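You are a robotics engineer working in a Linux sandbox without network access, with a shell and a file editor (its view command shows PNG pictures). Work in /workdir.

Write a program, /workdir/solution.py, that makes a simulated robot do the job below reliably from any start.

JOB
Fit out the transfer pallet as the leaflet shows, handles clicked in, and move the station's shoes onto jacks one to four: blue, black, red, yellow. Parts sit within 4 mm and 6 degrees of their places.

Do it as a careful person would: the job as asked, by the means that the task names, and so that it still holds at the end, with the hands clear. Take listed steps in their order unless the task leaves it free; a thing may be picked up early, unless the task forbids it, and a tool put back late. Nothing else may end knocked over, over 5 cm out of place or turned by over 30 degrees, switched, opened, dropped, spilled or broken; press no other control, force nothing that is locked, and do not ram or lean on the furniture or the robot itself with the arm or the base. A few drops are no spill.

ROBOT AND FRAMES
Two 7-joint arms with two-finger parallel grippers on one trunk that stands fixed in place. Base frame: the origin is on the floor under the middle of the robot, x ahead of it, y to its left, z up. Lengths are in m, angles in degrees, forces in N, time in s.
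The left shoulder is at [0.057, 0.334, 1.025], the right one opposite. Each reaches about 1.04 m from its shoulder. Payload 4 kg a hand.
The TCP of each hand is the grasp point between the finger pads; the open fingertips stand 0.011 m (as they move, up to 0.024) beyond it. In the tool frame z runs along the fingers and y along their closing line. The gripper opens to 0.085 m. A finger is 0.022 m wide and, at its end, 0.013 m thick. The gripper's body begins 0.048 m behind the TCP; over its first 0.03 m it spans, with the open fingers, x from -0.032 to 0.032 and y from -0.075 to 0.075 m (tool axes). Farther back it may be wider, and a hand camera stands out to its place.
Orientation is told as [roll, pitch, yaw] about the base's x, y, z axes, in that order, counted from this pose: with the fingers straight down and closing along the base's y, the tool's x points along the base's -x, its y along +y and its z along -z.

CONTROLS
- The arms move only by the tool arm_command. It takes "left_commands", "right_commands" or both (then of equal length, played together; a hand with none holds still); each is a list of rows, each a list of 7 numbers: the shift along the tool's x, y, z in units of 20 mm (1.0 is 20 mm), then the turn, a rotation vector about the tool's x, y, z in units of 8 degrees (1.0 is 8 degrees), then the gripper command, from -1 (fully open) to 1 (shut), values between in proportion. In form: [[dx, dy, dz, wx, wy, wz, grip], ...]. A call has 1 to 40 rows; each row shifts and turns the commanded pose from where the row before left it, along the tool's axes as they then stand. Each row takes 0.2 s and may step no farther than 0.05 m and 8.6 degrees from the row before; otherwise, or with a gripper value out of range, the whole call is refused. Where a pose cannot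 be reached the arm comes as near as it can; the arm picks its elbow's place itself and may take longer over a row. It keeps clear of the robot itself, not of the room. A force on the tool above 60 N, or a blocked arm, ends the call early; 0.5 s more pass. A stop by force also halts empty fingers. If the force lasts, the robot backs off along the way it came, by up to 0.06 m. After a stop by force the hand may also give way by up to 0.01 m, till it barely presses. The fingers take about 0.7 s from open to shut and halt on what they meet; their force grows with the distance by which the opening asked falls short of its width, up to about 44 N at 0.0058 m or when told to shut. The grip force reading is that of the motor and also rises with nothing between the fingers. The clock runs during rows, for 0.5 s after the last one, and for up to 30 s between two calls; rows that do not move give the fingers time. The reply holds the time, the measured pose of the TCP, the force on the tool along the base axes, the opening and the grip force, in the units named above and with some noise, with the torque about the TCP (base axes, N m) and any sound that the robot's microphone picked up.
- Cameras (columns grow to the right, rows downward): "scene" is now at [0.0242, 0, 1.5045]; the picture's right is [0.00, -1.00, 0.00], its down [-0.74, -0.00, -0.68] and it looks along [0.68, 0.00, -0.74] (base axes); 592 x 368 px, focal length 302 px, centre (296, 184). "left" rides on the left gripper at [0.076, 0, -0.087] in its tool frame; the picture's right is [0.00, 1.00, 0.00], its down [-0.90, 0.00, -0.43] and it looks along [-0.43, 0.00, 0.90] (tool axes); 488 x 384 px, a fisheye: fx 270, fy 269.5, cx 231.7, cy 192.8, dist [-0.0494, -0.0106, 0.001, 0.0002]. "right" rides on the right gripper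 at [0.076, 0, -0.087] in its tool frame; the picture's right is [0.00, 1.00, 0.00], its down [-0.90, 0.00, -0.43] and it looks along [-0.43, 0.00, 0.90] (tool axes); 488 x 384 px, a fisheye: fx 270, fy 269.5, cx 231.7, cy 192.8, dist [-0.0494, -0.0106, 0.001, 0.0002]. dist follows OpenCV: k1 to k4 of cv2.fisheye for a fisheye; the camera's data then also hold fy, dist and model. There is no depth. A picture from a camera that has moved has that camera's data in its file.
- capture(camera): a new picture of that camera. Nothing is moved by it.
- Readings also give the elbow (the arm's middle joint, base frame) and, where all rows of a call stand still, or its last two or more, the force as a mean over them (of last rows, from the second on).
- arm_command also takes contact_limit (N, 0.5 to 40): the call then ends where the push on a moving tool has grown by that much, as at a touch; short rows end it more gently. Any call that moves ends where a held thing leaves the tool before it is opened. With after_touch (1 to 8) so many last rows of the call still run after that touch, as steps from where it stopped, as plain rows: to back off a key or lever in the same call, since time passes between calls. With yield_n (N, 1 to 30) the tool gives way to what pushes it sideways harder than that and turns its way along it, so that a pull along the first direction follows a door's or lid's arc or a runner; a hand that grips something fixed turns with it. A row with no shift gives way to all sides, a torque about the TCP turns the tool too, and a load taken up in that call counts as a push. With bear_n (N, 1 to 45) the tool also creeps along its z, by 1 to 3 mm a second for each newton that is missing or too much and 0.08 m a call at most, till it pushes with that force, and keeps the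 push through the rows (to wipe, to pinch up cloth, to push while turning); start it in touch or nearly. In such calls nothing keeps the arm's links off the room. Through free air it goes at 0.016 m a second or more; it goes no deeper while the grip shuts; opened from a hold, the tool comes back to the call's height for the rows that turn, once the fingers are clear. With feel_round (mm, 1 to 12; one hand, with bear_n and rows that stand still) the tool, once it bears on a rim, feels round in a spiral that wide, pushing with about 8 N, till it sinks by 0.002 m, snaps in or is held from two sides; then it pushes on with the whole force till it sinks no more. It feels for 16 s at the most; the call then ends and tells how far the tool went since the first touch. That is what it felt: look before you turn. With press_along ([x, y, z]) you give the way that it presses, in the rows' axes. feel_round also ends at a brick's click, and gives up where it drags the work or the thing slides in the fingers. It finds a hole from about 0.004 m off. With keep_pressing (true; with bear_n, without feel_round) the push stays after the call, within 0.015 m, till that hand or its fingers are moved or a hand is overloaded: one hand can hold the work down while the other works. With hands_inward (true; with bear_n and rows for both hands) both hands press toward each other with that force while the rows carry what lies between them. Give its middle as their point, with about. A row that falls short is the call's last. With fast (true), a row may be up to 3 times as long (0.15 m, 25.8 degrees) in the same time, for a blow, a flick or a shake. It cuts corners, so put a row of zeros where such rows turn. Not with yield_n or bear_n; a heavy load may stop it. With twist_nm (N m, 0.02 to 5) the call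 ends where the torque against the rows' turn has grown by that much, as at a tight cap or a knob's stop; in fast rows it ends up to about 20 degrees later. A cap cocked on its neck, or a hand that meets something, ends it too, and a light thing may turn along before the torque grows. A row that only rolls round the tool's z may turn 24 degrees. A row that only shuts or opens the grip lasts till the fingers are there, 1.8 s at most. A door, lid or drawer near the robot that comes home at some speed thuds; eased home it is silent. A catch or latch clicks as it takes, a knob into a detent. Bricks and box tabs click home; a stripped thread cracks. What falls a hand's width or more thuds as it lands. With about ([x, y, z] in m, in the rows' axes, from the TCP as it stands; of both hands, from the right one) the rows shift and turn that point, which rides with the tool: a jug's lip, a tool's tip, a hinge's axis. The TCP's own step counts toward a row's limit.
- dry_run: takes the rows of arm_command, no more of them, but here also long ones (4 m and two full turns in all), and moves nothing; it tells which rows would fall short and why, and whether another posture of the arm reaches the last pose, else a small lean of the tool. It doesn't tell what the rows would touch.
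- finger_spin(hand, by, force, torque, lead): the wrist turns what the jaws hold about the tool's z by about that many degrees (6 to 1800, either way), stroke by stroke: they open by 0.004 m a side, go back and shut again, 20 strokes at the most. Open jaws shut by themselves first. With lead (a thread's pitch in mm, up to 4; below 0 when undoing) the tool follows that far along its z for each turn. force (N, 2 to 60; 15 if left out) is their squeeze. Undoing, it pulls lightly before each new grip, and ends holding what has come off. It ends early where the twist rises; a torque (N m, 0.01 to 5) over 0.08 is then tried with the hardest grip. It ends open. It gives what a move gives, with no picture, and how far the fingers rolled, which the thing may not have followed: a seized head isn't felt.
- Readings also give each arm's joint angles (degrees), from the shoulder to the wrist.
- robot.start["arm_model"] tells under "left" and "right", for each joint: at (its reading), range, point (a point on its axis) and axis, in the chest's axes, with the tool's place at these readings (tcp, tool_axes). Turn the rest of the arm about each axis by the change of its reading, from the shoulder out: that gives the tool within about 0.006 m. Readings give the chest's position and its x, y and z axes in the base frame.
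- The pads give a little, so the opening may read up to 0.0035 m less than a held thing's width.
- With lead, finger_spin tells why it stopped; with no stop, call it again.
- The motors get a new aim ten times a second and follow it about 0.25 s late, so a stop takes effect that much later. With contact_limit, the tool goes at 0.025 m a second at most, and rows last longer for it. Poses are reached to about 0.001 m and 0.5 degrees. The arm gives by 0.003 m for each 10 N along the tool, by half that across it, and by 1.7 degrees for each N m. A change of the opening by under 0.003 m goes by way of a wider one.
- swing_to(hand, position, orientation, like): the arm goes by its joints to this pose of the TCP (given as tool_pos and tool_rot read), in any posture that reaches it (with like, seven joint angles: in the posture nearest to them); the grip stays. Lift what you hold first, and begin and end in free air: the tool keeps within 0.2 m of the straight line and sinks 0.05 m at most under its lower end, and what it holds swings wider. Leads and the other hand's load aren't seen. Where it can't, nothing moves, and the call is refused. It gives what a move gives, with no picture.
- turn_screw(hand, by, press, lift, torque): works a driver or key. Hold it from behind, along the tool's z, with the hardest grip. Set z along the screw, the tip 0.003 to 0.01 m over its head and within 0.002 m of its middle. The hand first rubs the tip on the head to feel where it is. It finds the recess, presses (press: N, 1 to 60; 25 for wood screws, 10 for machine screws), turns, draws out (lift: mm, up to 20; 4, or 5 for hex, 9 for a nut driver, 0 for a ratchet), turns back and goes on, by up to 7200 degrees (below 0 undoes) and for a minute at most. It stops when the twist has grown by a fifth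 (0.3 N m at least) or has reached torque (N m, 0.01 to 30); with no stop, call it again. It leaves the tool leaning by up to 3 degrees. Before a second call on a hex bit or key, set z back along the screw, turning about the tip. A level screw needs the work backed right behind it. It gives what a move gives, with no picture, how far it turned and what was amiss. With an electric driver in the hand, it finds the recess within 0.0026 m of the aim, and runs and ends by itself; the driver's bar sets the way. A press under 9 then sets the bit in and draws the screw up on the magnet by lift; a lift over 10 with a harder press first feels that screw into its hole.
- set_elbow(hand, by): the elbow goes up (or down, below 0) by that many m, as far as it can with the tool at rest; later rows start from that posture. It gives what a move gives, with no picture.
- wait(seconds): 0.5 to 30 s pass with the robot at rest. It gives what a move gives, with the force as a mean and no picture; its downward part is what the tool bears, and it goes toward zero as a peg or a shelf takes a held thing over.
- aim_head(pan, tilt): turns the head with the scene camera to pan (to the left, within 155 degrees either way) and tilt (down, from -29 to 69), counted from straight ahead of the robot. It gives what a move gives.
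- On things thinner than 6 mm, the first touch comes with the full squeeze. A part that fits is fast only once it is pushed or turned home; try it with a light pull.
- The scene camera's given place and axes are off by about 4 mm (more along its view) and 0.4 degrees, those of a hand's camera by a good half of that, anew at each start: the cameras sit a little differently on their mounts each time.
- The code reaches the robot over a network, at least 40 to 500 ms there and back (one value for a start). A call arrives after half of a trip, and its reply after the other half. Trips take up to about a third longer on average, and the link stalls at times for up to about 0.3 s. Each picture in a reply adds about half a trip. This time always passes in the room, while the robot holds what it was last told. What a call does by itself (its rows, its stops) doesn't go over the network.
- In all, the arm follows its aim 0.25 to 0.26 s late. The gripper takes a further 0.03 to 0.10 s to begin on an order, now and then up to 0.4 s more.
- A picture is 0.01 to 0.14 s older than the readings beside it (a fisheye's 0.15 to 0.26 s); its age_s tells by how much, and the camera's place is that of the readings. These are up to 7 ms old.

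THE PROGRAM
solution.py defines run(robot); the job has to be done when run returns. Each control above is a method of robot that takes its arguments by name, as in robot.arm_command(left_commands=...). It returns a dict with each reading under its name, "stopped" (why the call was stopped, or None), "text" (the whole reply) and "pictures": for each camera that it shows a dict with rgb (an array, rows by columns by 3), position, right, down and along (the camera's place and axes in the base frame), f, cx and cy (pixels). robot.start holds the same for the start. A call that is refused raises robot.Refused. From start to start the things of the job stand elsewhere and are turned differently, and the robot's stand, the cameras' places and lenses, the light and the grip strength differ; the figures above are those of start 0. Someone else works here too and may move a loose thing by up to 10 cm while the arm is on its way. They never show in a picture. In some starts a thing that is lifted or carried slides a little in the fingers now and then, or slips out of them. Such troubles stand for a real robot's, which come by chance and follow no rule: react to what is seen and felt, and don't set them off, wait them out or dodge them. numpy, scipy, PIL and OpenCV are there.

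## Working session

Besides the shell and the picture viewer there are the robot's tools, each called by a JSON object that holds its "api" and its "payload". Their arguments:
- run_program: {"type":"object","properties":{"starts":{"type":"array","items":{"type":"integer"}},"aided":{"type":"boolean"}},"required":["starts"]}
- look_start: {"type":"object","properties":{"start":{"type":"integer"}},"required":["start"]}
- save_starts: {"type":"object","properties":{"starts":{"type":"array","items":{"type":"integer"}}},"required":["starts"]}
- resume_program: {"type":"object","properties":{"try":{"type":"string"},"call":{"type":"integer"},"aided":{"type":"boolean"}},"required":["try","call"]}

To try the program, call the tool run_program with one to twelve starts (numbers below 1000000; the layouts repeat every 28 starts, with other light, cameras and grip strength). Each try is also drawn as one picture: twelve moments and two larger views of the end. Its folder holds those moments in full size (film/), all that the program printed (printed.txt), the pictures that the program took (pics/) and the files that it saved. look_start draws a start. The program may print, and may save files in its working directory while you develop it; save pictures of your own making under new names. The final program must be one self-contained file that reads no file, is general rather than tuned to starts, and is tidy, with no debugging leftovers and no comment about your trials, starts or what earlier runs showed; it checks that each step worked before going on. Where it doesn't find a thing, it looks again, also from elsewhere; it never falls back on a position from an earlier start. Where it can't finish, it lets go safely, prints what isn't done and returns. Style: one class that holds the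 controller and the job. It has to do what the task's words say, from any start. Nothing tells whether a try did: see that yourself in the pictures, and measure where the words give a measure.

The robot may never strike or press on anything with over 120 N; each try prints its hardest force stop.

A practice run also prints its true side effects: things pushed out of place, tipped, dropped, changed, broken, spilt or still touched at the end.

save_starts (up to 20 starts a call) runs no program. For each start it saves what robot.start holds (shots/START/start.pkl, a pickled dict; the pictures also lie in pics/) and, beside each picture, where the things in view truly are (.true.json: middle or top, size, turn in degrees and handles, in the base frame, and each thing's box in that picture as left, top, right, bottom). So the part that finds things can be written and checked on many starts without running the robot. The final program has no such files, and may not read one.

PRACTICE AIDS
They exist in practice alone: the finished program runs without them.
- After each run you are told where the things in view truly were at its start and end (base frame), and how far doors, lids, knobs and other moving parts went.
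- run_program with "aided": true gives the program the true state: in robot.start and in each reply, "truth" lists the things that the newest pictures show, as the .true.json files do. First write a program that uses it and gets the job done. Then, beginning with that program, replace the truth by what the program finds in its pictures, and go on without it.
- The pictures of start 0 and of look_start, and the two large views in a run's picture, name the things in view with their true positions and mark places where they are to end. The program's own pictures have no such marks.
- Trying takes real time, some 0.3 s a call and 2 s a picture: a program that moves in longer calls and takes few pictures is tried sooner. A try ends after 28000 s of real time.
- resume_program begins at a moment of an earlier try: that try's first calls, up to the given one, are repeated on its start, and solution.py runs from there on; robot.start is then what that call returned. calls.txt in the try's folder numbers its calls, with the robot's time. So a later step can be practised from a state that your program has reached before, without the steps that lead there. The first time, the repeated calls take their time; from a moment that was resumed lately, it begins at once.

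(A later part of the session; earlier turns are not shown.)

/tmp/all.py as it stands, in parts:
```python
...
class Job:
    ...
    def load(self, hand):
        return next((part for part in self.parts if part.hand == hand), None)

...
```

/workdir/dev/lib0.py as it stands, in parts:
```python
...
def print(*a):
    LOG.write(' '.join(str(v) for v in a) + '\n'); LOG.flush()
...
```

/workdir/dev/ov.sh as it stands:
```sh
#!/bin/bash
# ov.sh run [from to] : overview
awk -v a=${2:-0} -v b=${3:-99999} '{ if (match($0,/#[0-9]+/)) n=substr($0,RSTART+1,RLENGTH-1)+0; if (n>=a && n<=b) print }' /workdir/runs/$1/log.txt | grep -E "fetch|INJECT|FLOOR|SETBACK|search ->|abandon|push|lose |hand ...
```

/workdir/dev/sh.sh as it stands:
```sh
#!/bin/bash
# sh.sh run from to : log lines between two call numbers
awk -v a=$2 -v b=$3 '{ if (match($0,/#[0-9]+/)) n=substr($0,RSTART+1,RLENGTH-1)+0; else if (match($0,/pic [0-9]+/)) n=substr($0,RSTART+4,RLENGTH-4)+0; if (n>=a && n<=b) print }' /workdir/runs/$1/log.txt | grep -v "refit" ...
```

{"api": "run_program", "payload": {"starts": [157,200,201,203,204,205,207,208,210], "aided": true}}

```text
start 157: the program ran to its end; ended at 1019 s after 482 calls; force stops 0; side effects: none; picture: runs/023_start157/film.png
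truly, at the start (base frame, m): jack post middle [0.593, 0.35, 0.778], turned -90.0 degrees; toe rest middle [0.634, 0.29, 0.788], turned -81.0 degrees; jack post middle [0.567, 0.433, 0.774], turned 48.0 degrees; toe rest middle [0.546, 0.07, 0.788], turned -10.0 degrees; jack post middle [0.593, 0.21, 0.778], turned -90.0 degrees; toe rest middle [0.542, -0.288, 0.788], turned 7.0 degrees; jack post middle [0.553, -0.051, 0.774], turned 160.0 degrees; toe rest middle [0.63, 0.012, 0.788], turned -173.0 degrees; small lasted shoe middle [0.759, 0.369, 0.828], turned 180.0 degrees; small lasted shoe middle [0.759, 0.281, 0.828], turned 180.0 degrees; small lasted shoe middle [0.759, 0.193, 0.828], turned 180.0 degrees; small lasted shoe middle [0.759, 0.105, 0.828], turned 180.0 degrees; pallet handle middle [0.593, -0.205, 0.774], turned 0.0 degrees; pallet handle middle [0.593, -0.33, 0.774], turned 0.0 degrees; transfer pallet middle [0.76, -0.195, 0.752], turned -90.0 degrees
truly, at the end (base frame, m): toe rest middle [0.701, -0.063, 0.798], turned -90.0 degrees; jack post middle [0.818, -0.063, 0.784], turned 91.0 degrees; toe rest middle [0.702, -0.151, 0.798], turned 90.0 degrees; jack post middle [0.818, -0.239, 0.784], turned -89.0 degrees; toe rest middle [0.702, -0.328, 0.798], turned 90.0 degrees; jack post middle [0.818, -0.327, 0.784], turned 90.0 degrees; toe rest middle [0.703, -0.239, 0.798], turned -90.0 degrees; small lasted shoe middle [0.759, -0.238, 0.841], turned -179.0 degrees; small lasted shoe middle [0.759, -0.063, 0.841], turned -178.0 degrees; small lasted shoe middle [0.759, -0.323, 0.841], turned 178.0 degrees; small lasted shoe middle [0.759, -0.148, 0.841], turned 179.0 degrees; pallet handle middle [0.76, 0.002, 0.781], turned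 90.0 degrees; pallet handle middle [0.76, -0.392, 0.781], turned -90.0 degrees
The pallet is fitted out.

start 200: the program ran to its end; ended at 668 s after 414 calls; force stops 0; side effects: pl post0 is still touched; picture: runs/023_start200/film.png
truly, at the start (base frame, m): jack post middle [0.593, 0.35, 0.778], turned -90.0 degrees; toe rest middle [0.629, 0.012, 0.788], turned 104.0 degrees; jack post middle [0.593, 0.28, 0.778], turned -90.0 degrees; toe rest middle [0.532, -0.066, 0.788], turned -97.0 degrees; jack post middle [0.593, 0.21, 0.778], turned -90.0 degrees; toe rest middle [0.535, -0.36, 0.788], turned 168.0 degrees; jack post middle [0.586, 0.418, 0.774], turned -126.0 degrees; toe rest middle [0.556, -0.116, 0.788], turned 108.0 degrees; small lasted shoe middle [0.84, 0.507, 0.763], turned 164.0 degrees; small lasted shoe middle [0.759, 0.281, 0.828], turned 180.0 degrees; small lasted shoe middle [0.759, 0.193, 0.828], turned 180.0 degrees; small lasted shoe middle [0.759, 0.105, 0.828], turned 180.0 degrees; pallet handle middle [0.593, -0.205, 0.774], turned 0.0 degrees; pallet handle middle [0.593, -0.33, 0.774], turned 0.0 degrees; transfer pallet middle [0.76, -0.195, 0.752], turned -90.0 degrees
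truly, at the end (base frame, m): jack post middle [0.789, -0.083, 0.934], turned -98.0 degrees; toe rest middle [0.629, 0.012, 0.788], turned 104.0 degrees; jack post middle [0.818, -0.238, 0.784], turned -90.0 degrees; toe rest middle [0.532, -0.066, 0.788], turned -97.0 degrees; jack post middle [0.818, -0.326, 0.784], turned -90.0 degrees; toe rest middle [0.535, -0.36, 0.788], turned 168.0 degrees; jack post middle [0.818, -0.062, 0.784], turned -90.0 degrees; toe rest middle [0.556, -0.116, 0.788], turned 108.0 degrees; small lasted shoe middle [0.84, 0.507, 0.763], turned 164.0 degrees; small lasted shoe middle [0.759, 0.281, 0.828], turned 180.0 degrees; small lasted shoe middle [0.759, 0.193, 0.828], turned 180.0 degrees; small lasted shoe middle [0.759, 0.105, 0.828], turned 180.0 degrees; pallet handle middle [0.76, 0.002, 0.781], turned -90.0 degrees; pallet handle middle [0.76, -0.392, 0.781], turned 90.0 degrees; transfer pallet middle [0.76, -0.195, 0.752], turned -90.0 degrees; leaflet middle [1.04, 0.024, 0.873], turned -107.0 degrees
Setback: the handle has left the right hand
Setback: the left hand did not get where it was sent
Setback: the left hand did not get where it was sent
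Setback: the left hand did not get where it was sent
Setback: the left hand did not get where it was sent
Setback: the left hand did not get where it was sent
Setback: the left hand did not get where it was sent
Setback: the left hand did not get where it was sent
Setback: the left hand did not get where it was sent
Setback: the left hand did not get where it was sent
Setback: the left hand did not get where it was sent
Setback: the left hand did not get where it was sent
Setback: the left hand did not get where it was sent
Setback: the left hand did not get where it was sent
Setback: the left hand did not get where it was sent
Setback: the left hand did not get where it was sent
Setback: the left hand did not get where it was sent
Setback: the left hand did not get where it was sent

start 201: the program ran to its end; ended at 1169 s after 588 calls; force stops 0; side effects: none; picture: runs/023_start201/film.png
truly, at the start (base frame, m): jack post middle [0.593, 0.25, 0.778], turned -90.0 degrees; toe rest middle [0.551, -0.058, 0.788], turned 169.0 degrees; jack post middle [0.593, 0.18, 0.778], turned -90.0 degrees; toe rest middle [0.554, -0.491, 0.788], turned 27.0 degrees; jack post middle [0.593, 0.11, 0.778], turned -90.0 degrees; toe rest middle [0.526, -0.006, 0.788], turned 60.0 degrees; jack post middle [0.626, 0.329, 0.774], turned -165.0 degrees; toe rest middle [0.524, -0.316, 0.788], turned 92.0 degrees; small lasted shoe middle [0.786, 0.393, 0.769], turned 43.0 degrees; small lasted shoe middle [0.759, 0.181, 0.828], turned 180.0 degrees; small lasted shoe middle [0.759, 0.093, 0.828], turned 180.0 degrees; small lasted shoe middle [0.759, 0.005, 0.828], turned 180.0 degrees; pallet handle middle [0.593, -0.305, 0.774], turned 0.0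 degrees; pallet handle middle [0.593, -0.43, 0.774], turned 0.0 degrees; transfer pallet middle [0.76, -0.295, 0.752], turned -90.0 degrees
truly, at the end (base frame, m): jack post middle [0.818, -0.251, 0.784], turned -90.0 degrees; toe rest middle [0.702, -0.251, 0.798], turned -90.0 degrees; jack post middle [0.818, -0.339, 0.784], turned -90.0 degrees; toe rest middle [0.701, -0.427, 0.798], turned -90.0 degrees; jack post middle [0.818, -0.427, 0.784], turned -90.0 degrees; toe rest middle [0.701, -0.163, 0.798], turned 90.0 degrees; jack post middle [0.818, -0.163, 0.784], turned 89.0 degrees; toe rest middle [0.701, -0.339, 0.798], turned -90.0 degrees; small lasted shoe middle [0.759, -0.336, 0.841], turned 179.0 degrees; small lasted shoe middle [0.759, -0.161, 0.841], turned 180.0 degrees; small lasted shoe middle [0.759, -0.425, 0.841], turned -179.0 degrees; small lasted shoe middle [0.759, -0.25, 0.841], turned -179.0 degrees; pallet handle middle [0.76, -0.098, 0.781], turned 90.0 degrees; pallet handle middle [0.76, -0.492, 0.781], turned 90.0 degrees; scrap tray middle [0.645, 0.85, 0.755], turned -90.0 degrees
Setback: the left hand did not shut on the handle
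The pallet is fitted out.

start 203: the program ran to its end; ended at 1057 s after 552 calls; force stops 0; side effects: none; picture: runs/023_start203/film.png
truly, at the start (base frame, m): jack post middle [0.593, 0.3, 0.778], turned -90.0 degrees; toe rest middle [0.644, 0.227, 0.788], turned 96.0 degrees; jack post middle [0.695, 0.436, 0.774], turned 103.0 degrees; toe rest middle [0.526, 0.042, 0.788], turned 158.0 degrees; jack post middle [0.593, 0.16, 0.778], turned -90.0 degrees; toe rest middle [0.527, 0.115, 0.788], turned 149.0 degrees; jack post middle [0.593, 0.09, 0.778], turned -90.0 degrees; toe rest middle [0.52, -0.239, 0.788], turned 129.0 degrees; small lasted shoe middle [0.839, 0.429, 0.765], turned -51.0 degrees; small lasted shoe middle [0.759, 0.231, 0.828], turned 180.0 degrees; small lasted shoe middle [0.759, 0.143, 0.828], turned 180.0 degrees; small lasted shoe middle [0.759, 0.055, 0.828], turned 180.0 degrees; pallet handle middle [0.593, -0.255, 0.774], turned 0.0 degrees; pallet handle middle [0.593, -0.38, 0.774], turned 0.0 degrees; transfer pallet middle [0.76, -0.245, 0.752], turned -90.0 degrees
truly, at the end (base frame, m): toe rest middle [0.702, -0.113, 0.798], turned 90.0 degrees; jack post middle [0.818, -0.113, 0.784], turned -90.0 degrees; toe rest middle [0.702, -0.289, 0.798], turned -90.0 degrees; jack post middle [0.818, -0.289, 0.784], turned -91.0 degrees; toe rest middle [0.702, -0.2, 0.798], turned -90.0 degrees; jack post middle [0.818, -0.377, 0.784], turned -91.0 degrees; toe rest middle [0.702, -0.376, 0.798], turned 90.0 degrees; small lasted shoe middle [0.759, -0.285, 0.841], turned 178.0 degrees; small lasted shoe middle [0.758, -0.11, 0.841], turned 179.0 degrees; small lasted shoe middle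 [0.759, -0.374, 0.841], turned 179.0 degrees; small lasted shoe middle [0.759, -0.198, 0.841], turned 178.0 degrees; pallet handle middle [0.76, -0.048, 0.781], turned 90.0 degrees; pallet handle middle [0.76, -0.442, 0.781], turned 90.0 degrees; scrap tray middle [0.645, 0.9, 0.755], turned -90.0 degrees
The pallet is fitted out.

start 204: the program ran to its end; ended at 1074 s after 503 calls; force stops 0; side effects: none; picture: runs/023_start204/film.png
truly, at the start (base frame, m): jack post middle [0.658, 0.315, 0.774], turned 144.0 degrees; toe rest middle [0.64, -0.071, 0.788], turned 103.0 degrees; jack post middle [0.639, 0.422, 0.774], turned -112.0 degrees; toe rest middle [0.637, -0.251, 0.788], turned -106.0 degrees; jack post middle [0.539, -0.051, 0.774], turned 164.0 degrees; toe rest middle [0.636, 0.097, 0.788], turned -9.0 degrees; jack post middle [0.539, 0.043, 0.774], turned 159.0 degrees; toe rest middle [0.655, -0.002, 0.788], turned 6.0 degrees; small lasted shoe middle [0.813, 0.433, 0.763], turned 167.0 degrees; small lasted shoe middle [0.545, 0.212, 0.772], turned -101.0 degrees; small lasted shoe middle [0.759, 0.143, 0.828], turned 180.0 degrees; small lasted shoe middle [0.759, 0.055, 0.828], turned 180.0 degrees; pallet handle middle [0.593, -0.255, 0.774], turned 0.0 degrees; pallet handle middle [0.593, -0.38, 0.774], turned 0.0 degrees; transfer pallet middle [0.76, -0.245, 0.752], turned -90.0 degrees
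truly, at the end (base frame, m): toe rest middle [0.702, -0.289, 0.798], turned 89.0 degrees; jack post middle [0.818, -0.113, 0.784], turned -89.0 degrees; toe rest middle [0.702, -0.376, 0.798], turned 91.0 degrees; jack post middle [0.818, -0.377, 0.784], turned 90.0 degrees; toe rest middle [0.703, -0.113, 0.798], turned 90.0 degrees; jack post middle [0.818, -0.289, 0.784], turned 90.0 degrees; toe rest middle [0.701, -0.201, 0.798], turned 90.0 degrees; small lasted shoe middle [0.759, -0.287, 0.841], turned 179.0 degrees; small lasted shoe middle [0.759, -0.114, 0.841], turned -177.0 degrees; small lasted shoe middle [0.759, -0.373, 0.841], turned 178.0 degrees; small lasted shoe middle [0.759, -0.2, 0.841], turned -180.0 degrees; pallet handle middle [0.76, -0.048, 0.781], turned -90.0 degrees; pallet handle middle [0.76, -0.442, 0.781], turned 90.0 degrees; scrap tray middle [0.645, 0.9, 0.755], turned -90.0 degrees
Setback: the black has slid in the fingers
The pallet is fitted out.

start 205: the program ran to its end; ended at 1618 s after 807 calls; force stops 0; side effects: none; picture: runs/023_start205/film.png
truly, at the start (base frame, m): jack post middle [0.532, 0.337, 0.774], turned 170.0 degrees; toe rest middle [0.522, 0.029, 0.788], turned 129.0 degrees; jack post middle [0.558, 0.448, 0.774], turned 22.0 degrees; toe rest middle [0.712, 0.044, 0.788], turned 177.0 degrees; jack post middle [0.653, 0.47, 0.774], turned 62.0 degrees; toe rest middle [0.63, 0.078, 0.788], turned 33.0 degrees; jack post middle [0.549, 0.124, 0.774], turned -120.0 degrees; toe rest middle [0.546, -0.388, 0.788], turned -114.0 degrees; small lasted shoe middle [0.765, 0.501, 0.765], turned 1.0 degrees; small lasted shoe middle [0.759, 0.281, 0.828], turned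 180.0 degrees; small lasted shoe middle [0.759, 0.193, 0.828], turned 180.0 degrees; small lasted shoe middle [0.759, 0.105, 0.828], turned 180.0 degrees; pallet handle middle [0.593, -0.205, 0.774], turned 0.0 degrees; pallet handle middle [0.593, -0.33, 0.774], turned 0.0 degrees
truly, at the end (base frame, m): jack post middle [0.818, -0.239, 0.784], turned 90.0 degrees; toe rest middle [0.702, -0.151, 0.798], turned 89.0 degrees; toe rest middle [0.702, -0.239, 0.798], turned 90.0 degrees; jack post middle [0.818, -0.063, 0.784], turned 91.0 degrees; toe rest middle [0.703, -0.063, 0.798], turned 90.0 degrees; jack post middle [0.819, -0.327, 0.784], turned -90.0 degrees; toe rest middle [0.702, -0.326, 0.798], turned -90.0 degrees; small lasted shoe middle [0.759, -0.236, 0.841], turned 179.0 degrees; small lasted shoe middle [0.76, -0.063, 0.841], turned -179.0 degrees; small lasted shoe middle [0.76, -0.325, 0.841], turned 180.0 degrees; small lasted shoe middle [0.759, -0.149, 0.841], turned 179.0 degrees; pallet handle middle [0.76, 0.002, 0.781], turned 90.0 degrees; pallet handle middle [0.76, -0.392, 0.781], turned -90.0 degrees
Setback: the post has left the left hand
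Setback: the post has left the left hand
Setback: the rest does not go into its place
Setback: the rest does not go into its place
Setback: the rest has left the right hand
Setback: the black has slid in the fingers
Setback: the red has slid in the fingers
The pallet is fitted out.

start 207: the program ran to its end; ended at 1886 s after 882 calls; force stops 0; side effects: none; picture: runs/023_start207/film.png
truly, at the start (base frame, m): jack post middle [0.551, 0.29, 0.774], turned 170.0 degrees; toe rest middle [0.631, 0.264, 0.788], turned 53.0 degrees; jack post middle [0.571, 0.415, 0.774], turned -57.0 degrees; toe rest middle [0.53, -0.272, 0.788], turned -142.0 degrees; jack post middle [0.738, 0.436, 0.774], turned 44.0 degrees; toe rest middle [0.633, 0.031, 0.788], turned 123.0 degrees; jack post middle [0.541, 0.018, 0.774], turned 18.0 degrees; toe rest middle [0.63, -0.304, 0.788], turned 17.0 degrees; small lasted shoe middle [0.759, 0.319, 0.828], turned 180.0 degrees; small lasted shoe middle [0.759, 0.231, 0.828], turned 180.0 degrees; small lasted shoe middle [0.759, 0.143, 0.828], turned 180.0 degrees; small lasted shoe middle [0.759, 0.055, 0.828], turned 180.0 degrees; pallet handle middle [0.593, -0.255, 0.774], turned 0.0 degrees; pallet handle middle [0.593, -0.38, 0.774], turned 0.0 degrees
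truly, at the end (base frame, m): jack post middle [0.818, -0.289, 0.784], turned 90.0 degrees; toe rest middle [0.702, -0.113, 0.798], turned 90.0 degrees; toe rest middle [0.702, -0.288, 0.798], turned -90.0 degrees; jack post middle [0.818, -0.113, 0.784], turned 90.0 degrees; toe rest middle [0.701, -0.201, 0.798], turned 90.0 degrees; jack post middle [0.818, -0.377, 0.784], turned 90.0 degrees; toe rest middle [0.702, -0.378, 0.798], turned -90.0 degrees; small lasted shoe middle [0.758, -0.286, 0.841], turned 179.0 degrees; small lasted shoe middle [0.759, -0.112, 0.841], turned -179.0 degrees; small lasted shoe middle [0.759, -0.376, 0.841], turned -179.0 degrees; small lasted shoe middle [0.759, -0.199, 0.841], turned 179.0 degrees; pallet handle middle [0.76, -0.048, 0.781], turned 90.0 degrees; pallet handle middle [0.76, -0.442, 0.781], turned 90.0 degrees; scrap tray middle [0.645, 0.9, 0.755], turned -90.0 degrees
Setback: the handle does not go into its place
Setback: the post does not go into its place
Setback: the blue has slid in the fingers
Setback: the red has slid in the fingers
The pallet is fitted out.

start 208: the program ran to its end; ended at 1172 s after 523 calls; force stops 0; side effects: none; picture: runs/023_start208/film.png
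truly, at the start (base frame, m): jack post middle [0.657, 0.446, 0.774], turned -110.0 degrees; toe rest middle [0.56, -0.043, 0.788], turned 89.0 degrees; jack post middle [0.553, 0.237, 0.774], turned 27.0 degrees; toe rest middle [0.633, -0.108, 0.788], turned -85.0 degrees; jack post middle [0.593, 0.16, 0.778], turned -90.0 degrees; toe rest middle [0.64, -0.238, 0.788], turned -110.0 degrees; jack post middle [0.593, 0.09, 0.778], turned -90.0 degrees; toe rest middle [0.549, 0.01, 0.788], turned 59.0 degrees; small lasted shoe middle [0.759, 0.319, 0.828], turned 180.0 degrees; small lasted shoe middle [0.759, 0.231, 0.828], turned 180.0 degrees; small lasted shoe middle [0.759, 0.143, 0.828], turned 180.0 degrees; small lasted shoe middle [0.759, 0.055, 0.828], turned 180.0 degrees; pallet handle middle [0.593, -0.255, 0.774], turned 0.0 degrees; pallet handle middle [0.593, -0.38, 0.774], turned 0.0 degrees
truly, at the end (base frame, m): jack post middle [0.818, -0.113, 0.784], turned -90.0 degrees; toe rest middle [0.702, -0.201, 0.798], turned 89.0 degrees; toe rest middle [0.702, -0.288, 0.798], turned -90.0 degrees; jack post middle [0.818, -0.289, 0.784], turned -90.0 degrees; toe rest middle [0.702, -0.377, 0.798], turned 90.0 degrees; jack post middle [0.818, -0.377, 0.784], turned -90.0 degrees; toe rest middle [0.702, -0.112, 0.798], turned -90.0 degrees; small lasted shoe middle [0.759, -0.287, 0.841], turned 180.0 degrees; small lasted shoe middle [0.759, -0.111, 0.841], turned -180.0 degrees; small lasted shoe middle [0.759, -0.373, 0.841], turned 178.0 degrees; small lasted shoe middle [0.759, -0.198, 0.841], turned 179.0 degrees; pallet handle middle [0.76, -0.048, 0.781], turned -90.0 degrees; pallet handle middle [0.76, -0.442, 0.781], turned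 90.0 degrees; scrap tray middle [0.645, 0.9, 0.755], turned -90.0 degrees
Setback: the rest has left the right hand
The pallet is fitted out.

start 210: the program ran to its end; ended at 2814 s after 1206 calls; force stops 0; side effects: none; picture: runs/023_start210/film.png
truly, at the start (base frame, m): jack post middle [0.593, 0.3, 0.778], turned -90.0 degrees; toe rest middle [0.543, -0.079, 0.788], turned -67.0 degrees; jack post middle [0.548, 0.228, 0.774], turned 51.0 degrees; toe rest middle [0.536, 0.003, 0.788], turned -82.0 degrees; jack post middle [0.593, 0.16, 0.778], turned -90.0 degrees; toe rest middle [0.552, -0.19, 0.788], turned -101.0 degrees; jack post middle [0.593, 0.09, 0.778], turned -90.0 degrees; toe rest middle [0.535, -0.322, 0.788], turned 165.0 degrees; small lasted shoe middle [0.617, 0.388, 0.772], turned -159.0 degrees; small lasted shoe middle [0.759, 0.231, 0.828], turned 180.0 degrees; small lasted shoe middle [0.759, 0.143, 0.828], turned 180.0 degrees; small lasted shoe middle [0.759, 0.055, 0.828], turned 180.0 degrees; pallet handle middle [0.593, -0.255, 0.774], turned 0.0 degrees; pallet handle middle [0.593, -0.38, 0.774], turned 0.0 degrees
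truly, at the end (base frame, m): jack post middle [0.818, -0.113, 0.784], turned -91.0 degrees; toe rest middle [0.701, -0.201, 0.798], turned 90.0 degrees; jack post middle [0.818, -0.201, 0.784], turned -90.0 degrees; toe rest middle [0.702, -0.113, 0.798], turned 90.0 degrees; jack post middle [0.818, -0.377, 0.784], turned -90.0 degrees; toe rest middle [0.702, -0.288, 0.798], turned -90.0 degrees; jack post middle [0.818, -0.289, 0.784], turned -90.0 degrees; toe rest middle [0.702, -0.377, 0.798], turned 91.0 degrees; small lasted shoe middle [0.759, -0.287, 0.841], turned 180.0 degrees; small lasted shoe middle [0.948, 0.006, 0.765], turned 156.0 degrees; small lasted shoe middle [0.758, -0.375, 0.841], turned 179.0 degrees; small lasted shoe middle [0.759, -0.199, 0.84], turned 179.0 degrees; pallet handle middle [0.76, -0.048, 0.781], turned -90.0 degrees; pallet handle middle [0.76, -0.442, 0.781], turned 90.0 degrees; transfer pallet middle [0.76, -0.245, 0.752], turned -90.0 degrees; scrap tray middle [0.645, 0.9, 0.755], turned -90.0 degrees
Setback: the post has left the right hand
Setback: the post has left the right hand
Setback: the blue has left the left hand
Setback: the yellow has left the left hand
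Setback: the rest has shifted
Setback: the yellow has left the left hand
Setback: the yellow has slid in the fingers
Setback: the blue has left the right hand
Setback: no grip gets the blue on its way
Setback: the yellow does not go into its place
Setback: the rest does not go into its place
```

```bash
cd /workdir && dev/ov.sh 023_start200 | head -40; grep -n "out of reach\|!" runs/023_start200/log.txt | tail -12 | cut -c1-330
```

```text
#56 fetch handle [592 -331 744][90 0 0] c0.5 right at [-5 0 36] w 14 o 40 tilt 15 az -90 s0.5
#70 lose handle [592 -329 774][90 0 0]
SETBACK the handle has left the right hand
#88 search -> | [590 -330 746][90 0 16] (32s)
#88 fetch handle [590 -330 746][90 0 16] c0.5 right at [-5 0 36] w 14 o 40 tilt 22 az -137 s0.4
#103 set_down c0.0 pallet [760 -392 750][180 0 0] tilt 14 az 1 s0.0
#114 fetch handle [592 -206 744][90 0 0] c5.5 right at [-15 0 46] w 14 o 40 tilt 45 az 90 s0.1
#128 set_down c4.0 pallet [759 2 750] tilt 45 az -1 s0.7
#140 fetch post [586 418 740][-36 0 0] c2.5 left at [1 0 44] w 35 o 60 tilt 30 az -36 s0.7
#156 set_down c1.3 pallet [818 -63 751] tilt 30 az -1 s1.0
#165 fetch post [593 210 744][-180 0 0] c1.6 right at [-3 0 37] w 35 o 52 tilt 15 az 0 s0.8
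#181 set_down c0.3 pallet [816 -328 751][180 0 0] tilt 15 az -0 s0.1
#189 fetch post [593 280 744][180 0 0] c3.1 right at [2 0 50] w 35 o 52 tilt 30 az -0 s1.2
#203 set_down c0.4 pallet [816 -239 750][180 0 0] tilt 30 az -0 s0.3
#212 fetch post [593 350 744][180 0 0] c5.5 left at [0 0 29] w 35 o 60 tilt 0 az 139 s0.0
#228 set_down c5.5 None [630 460 740][135 0 0] tilt 0 az -26 s0.1
#236 fetch post [630 460 740][135 0 0] c2.4 left at [-7 0 40] w 35 o 60 tilt 45 az -45 s0.2
#251 set_down c1.8 pallet [817 -151 750][180 0 0] tilt 45 az -1 s1.4
SETBACK the left hand did not get where it was sent
#260 set_down c1.8 pallet [817 -151 750][180 0 0] tilt 45 az -1 s1.4
SETBACK the left hand did not get where it was sent
#269 set_down c2.5 pallet [817 -151 750][180 0 0] tilt 45 az -1 s1.4
SETBACK the left hand did not get where it was sent
#278 set_down c3.0 pallet [817 -151 750][180 0 0] tilt 45 az -1 s1.4
SETBACK the left hand did not get where it was sent
#287 set_down c4.6 pallet [817 -151 750][180 0 0] tilt 45 az -1 s1.4
SETBACK the left hand did not get where it was sent
#296 set_down c3.3 pallet [817 -151 750][180 0 0] tilt 45 az -1 s1.4
SETBACK the left hand did not get where it was sent
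#305 set_down c3.3 pallet [817 -151 750][180 0 0] tilt 45 az -1 s1.4
SETBACK the left hand did not get where it was sent
#314 set_down c4.0 pallet [817 -151 750][180 0 0] tilt 45 az -1 s1.4
SETBACK the left hand did not get where it was sent
#323 set_down c6.6 pallet [817 -151 750][180 0 0] tilt 45 az -1 s1.4
SETBACK the left hand did not get where it was sent
#332 set_down c2.4 pallet [817 -151 750][180 0 0] tilt 45 az -1 s1.4
SETBACK the left hand did not get where it was sent
#341 set_down c5.5 pallet [817 -151 750][180 0 0] tilt 45 az -1 s1.4
SETBACK the left hand did not get where it was sent
#350 set_down c5.9 pallet [817 -151 750][180 0 0] tilt 45 az -1 s1.4
383:      #395 arm_command ! left hand out of reach, approached as far as the arm can: row 2 (row 2: joint 7 at its end (1 is at the shoulder); short by 0.012 m and 1.0 degrees)
388:      #396 arm_command ! left hand out of reach, approached as far as the arm can: row 2 (row 2: joint 7 at its end (1 is at the shoulder); short by 0.013 m and 1.0 degrees)
391:      #399 set_elbow ! left hand out of reach, approached as far as the arm can: row 1
393:      #400 arm_command ! left hand out of reach, approached as far as the arm can: row 2 (row 2: joint 7 at its end (1 is at the shoulder); short by 0.013 m and 1.0 degrees)
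396:      #403 set_elbow ! left hand out of reach, approached as far as the arm can: row 1
398:      #404 arm_command ! left hand out of reach, approached as far as the arm can: row 2 (row 2: joint 7 at its end (1 is at the shoulder); short by 0.013 m and 1.0 degrees)
403:      #405 arm_command ! left hand out of reach, approached as far as the arm can: row 2 (row 2: joint 7 at its end (1 is at the shoulder); short by 0.012 m and 1.0 degrees)
406:      #408 set_elbow ! left hand out of reach, approached as far as the arm can: row 1
408:      #409 arm_command ! left hand out of reach, approached as far as the arm can: row 2 (row 2: joint 7 at its end (1 is at the shoulder); short by 0.013 m and 1.0 degrees)
411:      #412 set_elbow ! left hand out of reach, approached as far as the arm can: row 1
413:      #413 arm_command ! left hand out of reach, approached as far as the arm can: row 2 (row 2: joint 7 at its end (1 is at the shoulder); short by 0.013 m and 1.0 degrees)
416:VERDICT han 1/0/0 han 1/0/0 pos 1/0/0 pos 87/0/0! pos 1/0/0 pos 1/0/0 res 105/14/0! res 151/18/0! res 191/18/0! res 171/12/0! blu 167/0/0! bla 254/0/0! red 342/0/0! yel 430/0/0!
```

```bash
cd /workdir && dev/ov.sh 023_start210 0 99999 150; for r in runs/023*; do echo $r $(grep -E "VERDICT|END" $r/log.txt); done
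```

```text
#56 fetch handle [592 -380 743][-90 0 0] c0.5 right at [5 0 36] w 14 o 40 tilt 15 az -90 s0.4
#72 set_down c0.0 pallet [759 -442 749] tilt 15 az 0 s0.0
#83 fetch black [818 52 784] c5.0 left at [-28 -1 62] w 43 o 68 tilt 30 az 4 s0.1
#99 set_down c4.1 station [817 317 784] tilt 30 az 2 s0.2
#110 fetch handle [592 -255 743][-90 0 0] c0.7 right at [-5 0 36] w 14 o 40 tilt 15 az 90 s0.4
#125 set_down c0.3 pallet [760 -47 750][180 0 0] tilt 15 az 0 s0.3
#135 fetch post [592 161 743][180 0 0] c0.7 right at [-3 0 37] w 35 o 52 tilt 15 az -0 s0.2
#150 set_down c0.2 pallet [817 -290 749][180 0 0] tilt 15 az -0 s0.1
#151 lose post [680 -16 835][179 0 0]
SETBACK the post has left the right hand
#166 search -> | [649 1 748][97 0 -56] (32s)
#166 fetch post [593 90 743][180 0 0] c0.3 right at [-5 0 30] w 35 o 60 tilt 15 az -0 s0.1
#181 set_down c0.2 pallet [817 -291 749][180 0 0] tilt 15 az -0 s0.2
#190 fetch post [592 300 743][180 0 0] c5.4 right at [2 0 49] w 35 o 52 tilt 45 az -0 s0.8
#205 set_down c1.9 pallet [816 -114 749][180 0 0] tilt 45 az -1 s1.3
#214 fetch post [547 228 739][141 0 0] c5.6 right at [0 -5 27] w 67 o 85 tilt 15 az 51 s0.0
#229 set_down c4.9 None [640 -260 739][90 0 0] tilt 15 az -0 s0.2
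#230 lose post [640 -260 757][90 0 0]
SETBACK the post has left the right hand
#248 search -> | [652 -210 753][-170 29 -58] (42s)
#248 fetch post [649 1 748][97 0 -56] c5.4 right at [0 7 37] w 67 o 85 tilt 11 az 7 s0.0
#262 set_down c4.5 None [620 -520 739] tilt 45 az 90 s0.8
#270 fetch post [620 -520 739] c0.4 right at [3 0 37] w 35 o 60 tilt 15 az 0 s0.0
#285 set_down c0.4 pallet [817 -378 750] tilt 15 az 0 s0.1
#294 fetch post [652 -210 753][-170 29 -58] c82.5 left at [-10 -11 48] w 14 o 40 tilt 34 az -56 s0.1
#294 push post [0 -100 0] c3.3 at [644 -193 744] right tilt 25 az -90 s0.0
#300 lose post [652 -280 753][-170 29 -58]
#315 search -> | [648 -301 753][-164 29 -58] (24s)
#315 fetch post [648 -301 753][-164 29 -58] c81.9 right at [0 -7 28] w 55 o 80 tilt 28 az -97 s0.0
#315 push post [0 -100 0] c0.6 at [647 -309 779] right tilt 5 az 0 s0.0
#321 lose post [648 -371 753][-164 29 -58]
#336 search -> | [652 -395 753][10 -30 58] (40s)
#336 fetch post [652 -395 753][10 -30 58] c9.6 right at [0 1 47] w 67 o 85 tilt 51 az 73 s0.0
#350 set_down c4.9 None [640 -100 739][90 0 0] tilt 15 az 2 s0.0
#358 fetch post [640 -100 739][90 0 0] c1.0 right at [5 0 38] w 35 o 60 tilt 30 az 90 s0.4
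#373 set_down c0.3 pallet [818 -201 750] tilt 30 az 1 s0.2
#382 fetch rest [535 4 739][6 0 0] c0.5 right at [0 -5 67] w 12 o 40 tilt 15 az -84 s0.1
#397 set_down c0.4 pallet [701 -113 750][180 0 0] tilt 15 az 90 s0.4
#406 fetch rest [545 -81 744][23 0 0] c0.5 right at [0 -5 67] w 12 o 40 tilt 15 az -67 s0.2
#420 set_down c0.3 pallet [702 -201 750][180 0 0] tilt 14 az 90 s0.3
#428 fetch rest [551 -191 739][-12 0 0] c0.4 right at [0 -5 67] w 12 o 40 tilt 15 az -102 s0.1
#442 set_down c0.2 pallet [701 -289 750] tilt 15 az -89 s0.2
#451 fetch rest [534 -322 739][-107 0 0] c0.3 right at [0 -5 67] w 12 o 40 tilt 15 az 163 s0.0
#465 set_down c0.3 pallet [703 -377 749][180 0 0] tilt 15 az 91 s0.2
#473 fetch blue [818 228 784] c3.2 left at [-20 -1 67] w 41 o 68 tilt 40 az 3 s1.0
#489 set_down c4.3 station [816 53 784] tilt 32 az 1 s0.1
#490 lose blue [823 165 891][1 -5 0]
SETBACK the blue has left the left hand
#505 search -> | [809 220 797][-11 -2 33] (77s)
#505 fetch yellow [817 141 786][1 0 3] c10.9 left at [-31 -2 68] w 43 o 68 tilt 23 az 30 s0.2
#518 lose yellow [821 138 816][1 0 4]
SETBACK the yellow has left the left hand
#533 search -> | [817 140 784][2 0 0] (21s)
#533 fetch rest [697 -120 749][164 0 0] c1.8 right at [0 -3 74] w 12 o 40 tilt 15 az 74 s0.2
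SETBACK the rest has shifted
#538 fetch yellow [817 140 784][2 0 0] c87.8 left at [-38 -6 71] w 45 o 72 tilt 38 az 23 s0.7
#538 push yellow [87 -50 0] c2.4 at [665 172 857] left tilt 15 az 30 s0.1
#545 lose yellow [878 105 784][2 0 0]
#560 search -> | [817 137 784][2 0 0] (53s)
#560 fetch yellow [817 137 784][2 0 0] c87.4 left at [-38 -6 71] w 45 o 72 tilt 38 az 23 s0.1
#560 push yellow [87 -50 0] c2.6 at [666 169 857] left tilt 15 az -30 s0.2
#566 lose yellow [878 102 784][2 0 0]
#581 search -> | [818 137 784][2 0 0] (52s)
#581 fetch yellow [818 137 784][2 0 0] c87.3 left at [-38 -6 71] w 45 o 72 tilt 38 az 23 s0.1
#581 push yellow [97 -26 0] c1.5 at [655 159 839] left tilt 15 az -30 s0.2
#587 lose yellow [886 118 784][2 0 0]
#602 search -> | [818 141 786][3 0 3] (51s)
#602 fetch yellow [818 141 786][3 0 3] c16.2 left at [-93 3 76] w 64 o 85 tilt 20 az 10 s0.0
#616 lose yellow [818 131 821][2 0 3]
SETBACK the yellow has left the left hand
#631 search -> | [817 137 784][2 0 0] (22s)
#631 fetch yellow [817 137 784][2 0 0] c86.9 left at [-38 -6 71] w 45 o 72 tilt 38 az 23 s0.1
#631 push yellow [61 -35 0] c1.3 at [666 169 857] left tilt 15 az 30 s0.0
#637 lose yellow [860 112 784][2 0 0]
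#652 search -> | [818 138 784][2 0 0] (54s)
#652 fetch yellow [818 138 784][2 0 0] c87.2 right at [-38 -6 71] w 45 o 72 tilt 38 az 23 s0.6
#652 push yellow [61 -35 0] c3.8 at [667 169 857] left tilt 25 az 60 s0.0
#658 lose yellow [861 113 784][2 0 0]
#673 search -> | [818 137 784][3 0 0] (18s)
#673 fetch yellow [818 137 784][3 0 0] c86.6 right at [-38 -6 71] w 45 o 72 tilt 38 az 23 s0.1
#689 set_down c7.0 station [816 53 784] tilt 38 az 20 s0.5
SETBACK the yellow has slid in the fingers
#715 set_down c10.7 station [817 53 785] tilt 28 az 29 s0.1
#728 lose blue [809 220 797][-11 -2 33]
#743 search -> | [766 262 780][17 -21 59] (25s)
#743 fetch blue [766 262 780][17 -21 59] c20.5 right at [-98 5 67] w 37 o 64 tilt 59 az -14 s0.7
#760 lose blue [587 40 902][121 -13 58]
SETBACK the blue has left the right hand
#775 search -> | [854 -13 766][-14 -27 18] (25s)
#775 press handle
#781 press -> False (10s)
#781 press handle
#786 press -> True (6s)
#786 fetch blue [854 -13 766][-14 -27 18] c88.9 right at [-5 -1 68] w 44 o 68 tilt 22 az 36 s0.6
#786 push blue [70 0 0] c6.8 at [699 -6 785] right tilt 25 az 30 s0.3
#791 lose blue [903 -13 766][-14 -27 18]
#806 search -> | [903 -14 765][-31 -20 44] (18s)
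#806 fetch blue [903 -14 765][-31 -20 44] c95.1 right at [22 -6 51] w 52 o 76 tilt 46 az -13 s0.5
#806 push blue [100 0 0] c8.0 at [760 -2 793] right tilt 35 az 30 s0.9
#812 lose blue [973 -14 765][-31 -20 44]
#829 search -> | [955 17 751][-25 4 78] (18s)
#829 fetch blue [955 17 751][-25 4 78] cinf 
#829 lose blue [955 17 751][-25 4 78]
SETBACK no grip gets the blue on its way
#843 search -> | [955 18 751][-25 5 79] (20s)
#843 fetch blue [955 18 751][-25 5 79] cinf 
#843 push blue [70 0 0] c20.9 at [774 7 775] right tilt 35 az 30 s0.8
#849 lose blue [1004 18 751][-25 5 79]
#864 search -> blue|  (50s)
#894 search -> blue|  (94s)
#908 search -> blue|  (61s)
#939 search -> blue|  (98s)
#939 fetch black [817 317 784] c11.8 left at [-16 -1 62] w 42 o 68 tilt 30 az 3 s0.1
#955 set_down c9.4 station [817 140 786] tilt 28 az 1 s0.0
#965 fetch black [817 141 785] c7.3 right at [-16 -1 63] w 42 o 68 tilt 40 az 3 s0.7
#981 set_down c6.9 pallet [818 -201 799] tilt 37 az 0 s0.6
#991 fetch red [685 413 765][21 -31 1] c2.2 right at [-26 -1 56] w 43 o 68 tilt 51 az 23 s1.0
#1006 set_down c0.0 pallet [817 -290 798] tilt 20 az 5 s0.0
#1016 fetch yellow [817 52 786] c1.1 right at [-25 0 56] w 44 o 68 tilt 31 az 15 s0.1
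#1031 set_down c0.1 pallet [818 -377 798] tilt 31 az 16 s0.0
SETBACK the yellow does not go into its place
#1059 hand_over c14.9 at [-31 0 20] w 27 o 53
#1100 hand_over c14.2 at [-15 -1 56] w 43 o 69
#1128 set_down c0.1 pallet [818 -377 798] tilt 20 az 2 s0.0
#1152 fetch rest [692 -89 751][-179 -6 -15] c1.2 right at [0 0 66] w 12 o 40 tilt 16 az 112 s0.7
#1167 set_down c0.5 pallet [702 -113 750][180 0 0] tilt 1 az 122 s0.5
SETBACK the rest does not go into its place
#1195 set_down c1.4 pallet [702 -113 750][180 0 0] tilt 13 az 91 s0.3
VERDICT han 1/0/0 han 1/0/0 pos 0/1/0 pos 0/0/0 pos 0/0/0 pos 0/0/0 res 0/0/0 res 1/0/0 res 1/0/0 res 0/1/0 blu 88/1/0! bla 2/1/0 red 1/0/0 yel 2/1/0
END calls 1206 2813 real 3548 cpu 1112
runs/023_start157 VERDICT han 1/0/0 han 1/0/0 pos 0/1/0 pos 0/0/0 pos 0/1/0 pos 0/0/0 res 1/0/0 res 0/0/1 res 1/0/1 res 1/0/0 blu 2/2/0 bla 1/1/0 red 1/1/0 yel 2/2/0 END calls 482 t 1018 real 1897 cpu 305
runs/023_start200 VERDICT han 1/0/0 han 1/0/0 pos 1/0/0 pos 87/0/0! pos 1/0/0 pos 1/0/0 res 105/14/0! res 151/18/0! res 191/18/0! res 171/12/0! blu 167/0/0! bla 254/0/0! red 342/0/0! yel 430/0/0! END calls 414 t 668 real 1495 cpu 271
runs/023_start201 VERDICT han 1/0/0 han 1/0/0 pos 0/1/0 pos 0/0/0 pos 0/0/0 pos 88/0/0! res 1/0/0 res 0/0/0 res 1/0/0 res 1/0/1 blu 1/0/0 bla 1/1/0 red 1/1/0 yel 1/1/0 END calls 588 t 1168 real 1772 cpu 247
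runs/023_start203 VERDICT han 1/0/0 han 1/0/0 pos 0/0/0 pos 88/1/0! pos 0/1/0 pos 0/1/0 res 0/0/0 res 1/0/0 res 0/0/1 res 1/0/0 blu 2/1/0 bla 1/2/0 red 2/2/0 yel 1/1/0 END calls 552 t 1057 real 1955 cpu 306
runs/023_start204 VERDICT han 1/0/0 han 1/0/0 pos 0/1/0 pos 0/0/0 pos 0/0/0 pos 0/0/0 res 1/0/1 res 1/0/0 res 0/1/0 res 1/1/0 blu 3/3/0 bla 1/0/0 red 1/1/0 yel 2/2/0 END calls 503 t 1073 real 1668 cpu 223
runs/023_start205 VERDICT han 1/0/0 han 1/0/0 pos 0/1/0 pos 0/0/0 pos 0/0/0 pos 1/0/0 res 1/0/2 res 0/1/0 res 0/0/0 res 1/0/0 blu 2/1/0 bla 1/1/0 red 1/1/0 yel 1/0/0 END calls 807 t 1618 real 2162 cpu 282
runs/023_start207 VERDICT han 1/0/0 han 1/0/0 pos 0/0/0 pos 1/0/0 pos 0/0/0 pos 0/0/0 res 0/0/0 res 1/0/0 res 1/0/0 res 1/0/0 blu 1/1/0 bla 1/1/0 red 2/1/0 yel 1/1/0 END calls 882 t 1885 real 2430 cpu 316
runs/023_start208 VERDICT han 1/0/0 han 1/0/0 pos 0/0/0 pos 0/0/0 pos 0/0/0 pos 0/0/0 res 1/0/1 res 0/1/1 res 1/0/0 res 0/0/0 blu 1/0/0 bla 1/1/0 red 1/0/0 yel 2/2/0 END calls 523 t 1171 real 1940 cpu 336
runs/023_start210 VERDICT han 1/0/0 han 1/0/0 pos 0/1/0 pos 0/0/0 pos 0/0/0 pos 0/0/0 res 0/0/0 res 1/0/0 res 1/0/0 res 0/1/0 blu 88/1/0! bla 2/1/0 red 1/0/0 yel 2/1/0 END calls 1206 t 2813 real 3548 cpu 1112
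```

```bash
cd /workdir && dev/sh.sh 023_start200 228 272 260; grep -n "unwind" runs/023_start200/log.txt | head -30
```

```text
follow post pic 228 m0.63 l0.68 c0.9 pads [-0.1 0 0.1][0 -0.1 0] 
#228 sight_load -> [0.8 0.5 0.1][-0.2 -0.4 -0.2] T[-0.4 -0.8 0.8] y-90 t0 
#228 t472 deliver post
#228 t472 set_down cost 5.5 None [630 460 740][135 0 0] tilt 0 az -26 str 0.1
follow post pic 231 m0.71 l0.75 c0.9 pads [-0.3 0 0.3][0.1 0.5 -0.1] 
#231 sight_load -> [0.8 0.5 0.1][-0.2 -0.4 -0.2] T[-0.4 0.5 0.4] y-135 t0 
#232 left n19 STOP [630.7 458.2 792.5] F[0.2 -1.9 -0.8] w35.1 3
#232 insert -> True [1.1 -2.9 -0.3][-0.1 0 0.1] 
#236 t487 fetch post [630 460 740][135 0 0] cost 2.4 left at [-7 0 40] z [-0.7 0 -0.7] y [0 -1 0] w 35 o 60 tilt 45 az -45 str 0.2
track post pic 240 m0.81 l0.94 c0.7 base [2.2 -0.3 0][0 0 -0.3] T[0.2 1.7 -0.4] y-135 t0
follow post pic 244 m0.78 l0.96 c0.6 base [1.6 -1.8 0][0 0 0] T[1.8 -0.2 -0.4] y-135 t0
follow post pic 248 m0.79 l0.93 c0.6 base [0.9 -0.4 0][0 0 0.9] T[2.7 -1.5 -0.4] y-135 t0
#248 attach -> grip force 28.2 width 35.5 bar 0.55 
follow post pic 251 m0.82 l0.92 c0.6 pads [0 0 -0.1][0 -0.1 0.1] 
#251 sight_load -> [-1 0.5 -0.2][-0.6 0.2 -0.8] T[3.1 -1.9 -0.4] y-135 t0 
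#251 t510 deliver post
#251 t510 set_down cost 1.8 pallet [817 -151 750][180 0 0] tilt 45 az -1 str 1.4
#252 left hand out of reach, approached as far as the arm can: row 31 (row 31: joint 7 at its end (1 is at the shoulder); short by 0.006 m and 0.0 degrees)
#252 left n37 STOP [784.2 -76.4 895.3] F[0 1.6 -0.7] w35.5 
#252 t518 unwind left [63.2, 78.9, 88.5, 59.8, -82.2, 50.3, -175.8]
#253 left hand out of reach, approached as far as the arm can: row 3 (row 3: joint 7 at its end (1 is at the shoulder); short by 0.015 m and 0.0 degrees)
#253 left n4 STOP [783.8 -74.9 926.7] F[-0.7 -0.2 -0.8] w35.5 
#255 set_elbow ! left hand out of reach, approached as far as the arm can: row 1
#255 unwind -> [63.0, 78.2, 93.8, 59.0, -84.8, 55.2, -175.2] 
#256 left hand out of reach, approached as far as the arm can: row 2 (row 2: joint 7 at its end (1 is at the shoulder); short by 0.015 m and 1.0 degrees)
#256 left n7 STOP [782.2 -77 926.7] F[0.4 -0.6 -1.9] w35.5 
#256 t522 unwind left [63.2, 78.3, 93.9, 58.9, -84.6, 55.2, -175.6]
#257 left hand out of reach, approached as far as the arm can: row 2 (row 2: joint 7 at its end (1 is at the shoulder); short by 0.014 m and 0.0 degrees)
#257 left n2 STOP [781.7 -76.5 941.8] F[0.5 -0.1 -0.9] w35.5 
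#259 set_elbow ! left hand out of reach, approached as far as the arm can: row 1
#259 unwind -> [62.9, 77.2, 94.9, 57.9, -84.0, 56.7, -176.1] 
#260 left hand out of reach, approached as far as the arm can: row 2 (row 2: joint 7 at its end (1 is at the shoulder); short by 0.013 m and 1.0 degrees)
#260 left n8 STOP [781.8 -77.3 944] F[-0.4 -0.9 -1] w35.5 
SETBACK the left hand did not get where it was sent
#260 t525 deliver post
#260 t525 set_down cost 1.8 pallet [817 -151 750][180 0 0] tilt 45 az -1 str 1.4
#261 left hand out of reach, approached as far as the arm can: row 2 (row 2: joint 7 at its end (1 is at the shoulder); short by 0.012 m and 1.0 degrees)
#261 left n8 STOP [782.5 -77.1 942.7] F[-0.6 0.4 -0.2] w35.5 
#261 t526 unwind left [62.8, 79.0, 98.8, 58.1, -88.1, 59.0, -175.3]
#262 left hand out of reach, approached as far as the arm can: row 1 (row 1: joint 7 at its end (1 is at the shoulder); short by 0.005 m and 0.0 degrees)
#262 left n1 STOP [782.8 -77.6 950.4] F[-0.4 -0.5 -1.1] w35.5 
#264 set_elbow ! left hand out of reach, approached as far as the arm can: row 1
#264 unwind -> [62.7, 77.1, 96.4, 57.4, -85.1, 58.0, -175.8] 
#265 left hand out of reach, approached as far as the arm can: row 2 (row 2: joint 7 at its end (1 is at the shoulder); short by 0.012 m and 1.0 degrees)
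#265 left n8 STOP [782.4 -78.3 950.3] F[0.3 -0.1 -2.6] w35.5 
#265 t530 unwind left [62.6, 77.8, 97.8, 57.2, -86.3, 58.9, -176.0]
#268 set_elbow ! left hand out of reach, approached as far as the arm can: row 1
#268 unwind -> [62.7, 77.5, 98.2, 57.7, -87.2, 59.1, -175.0] 
#269 left hand out of reach, approached as far as the arm can: row 2 (row 2: joint 7 at its end (1 is at the shoulder); short by 0.013 m and 1.0 degrees)
#269 left n8 STOP [782.6 -78.7 956.6] F[0 -0.4 -0.8] w35.5 
SETBACK the left hand did not get where it was sent
#269 t533 deliver post
#269 t533 set_down cost 2.5 pallet [817 -151 750][180 0 0] tilt 45 az -1 str 1.4
#270 left hand out of reach, approached as far as the arm can: row 2 (row 2: joint 7 at its end (1 is at the shoulder); short by 0.011 m and 1.0 degrees)
#270 left n8 STOP [782.4 -78.7 956.7] F[0 0.1 -1.3] w35.5 
#270 t534 unwind left [62.6, 78.4, 100.1, 57.7, -89.0, 60.3, -175.1]
2:    #0 t0 unwind left [-47.0, 28.1, -78.1, 88.4, 27.5, 85.9, 148.3]
3:    #2 unwind -> [-11.1, 11.8, -17.6, 89.4, 3.7, 79.5, 173.2] 
34:    #71 t165 unwind right [32.7, 49.4, 43.4, 85.5, -19.8, 55.9, -79.7]
35:    #73 unwind -> [10.5, 35.5, 3.0, 75.0, 14.0, 72.2, -102.7] 
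144:    #252 t518 unwind left [63.2, 78.9, 88.5, 59.8, -82.2, 50.3, -175.8]
148:    #255 unwind -> [63.0, 78.2, 93.8, 59.0, -84.8, 55.2, -175.2] 
151:    #256 t522 unwind left [63.2, 78.3, 93.9, 58.9, -84.6, 55.2, -175.6]
155:    #259 unwind -> [62.9, 77.2, 94.9, 57.9, -84.0, 56.7, -176.1] 
163:    #261 t526 unwind left [62.8, 79.0, 98.8, 58.1, -88.1, 59.0, -175.3]
167:    #264 unwind -> [62.7, 77.1, 96.4, 57.4, -85.1, 58.0, -175.8] 
170:    #265 t530 unwind left [62.6, 77.8, 97.8, 57.2, -86.3, 58.9, -176.0]
172:    #268 unwind -> [62.7, 77.5, 98.2, 57.7, -87.2, 59.1, -175.0] 
180:    #270 t534 unwind left [62.6, 78.4, 100.1, 57.7, -89.0, 60.3, -175.1]
182:    #273 unwind -> [62.8, 76.7, 96.4, 57.7, -85.6, 58.0, -175.1] 
185:    #274 t537 unwind left [62.8, 77.5, 97.8, 57.5, -86.8, 58.8, -175.3]
187:    #277 unwind -> [62.8, 76.1, 95.0, 57.7, -84.3, 57.2, -175.2] 
195:    #279 t542 unwind left [62.7, 78.0, 99.1, 57.4, -88.0, 59.7, -175.3]
197:    #282 unwind -> [62.8, 76.8, 96.6, 57.5, -85.7, 58.1, -175.3] 
200:    #283 t545 unwind left [62.7, 76.8, 96.6, 57.2, -85.6, 58.2, -175.6]
202:    #286 unwind -> [62.8, 76.7, 96.4, 57.3, -85.4, 58.0, -175.6] 
210:    #288 t551 unwind left [62.8, 76.8, 96.5, 57.3, -85.4, 58.0, -175.6]
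212:    #291 unwind -> [62.8, 76.8, 96.5, 57.3, -85.4, 58.0, -175.6] 
215:    #292 t554 unwind left [62.8, 76.8, 96.5, 57.3, -85.4, 58.0, -175.6]
217:    #295 unwind -> [62.8, 76.8, 96.5, 57.3, -85.4, 58.0, -175.6] 
225:    #297 t558 unwind left [62.8, 76.8, 96.5, 57.3, -85.4, 58.0, -175.6]
227:    #300 unwind -> [62.8, 76.8, 96.5, 57.3, -85.4, 58.0, -175.6] 
230:    #301 t561 unwind left [62.8, 76.8, 96.5, 57.3, -85.4, 58.0, -175.6]
232:    #304 unwind -> [62.8, 76.8, 96.5, 57.3, -85.4, 58.0, -175.6] 
240:    #306 t566 unwind left [62.8, 76.8, 96.5, 57.3, -85.4, 58.0, -175.6]
242:    #309 unwind -> [62.8, 76.8, 96.5, 57.3, -85.4, 58.0, -175.6] 
```

```bash
cd /workdir && python3 - <<'E'
import pickle
s=pickle.load(open('shots/0/start.pkl','rb'))
m=s['arm_model']['left']
for k,v in m.items(): print(k,v)
E
grep -n "swing_to" runs/023_start200/calls.txt | head -5 | cut -c1-400; sed -n 250,262p runs/023_start200/calls.txt | cut -c1-200
```

```text
2:2 5.8 s swing_to
73:73 170.1 s swing_to
250 510.2 s wait
251 510.3 s capture
252 518.0 s arm_command
253 519.3 s arm_command
254 520.5 s set_elbow
255 521.5 s arm_command
256 522.8 s arm_command
257 524.0 s set_elbow
258 525.1 s arm_command
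259 526.2 s arm_command
260 527.2 s arm_command
261 528.5 s set_elbow
262 529.6 s arm_commandTraceback (most recent call last):
  File "<stdin>", line 3, in <module>
KeyError: 'arm_model'
```

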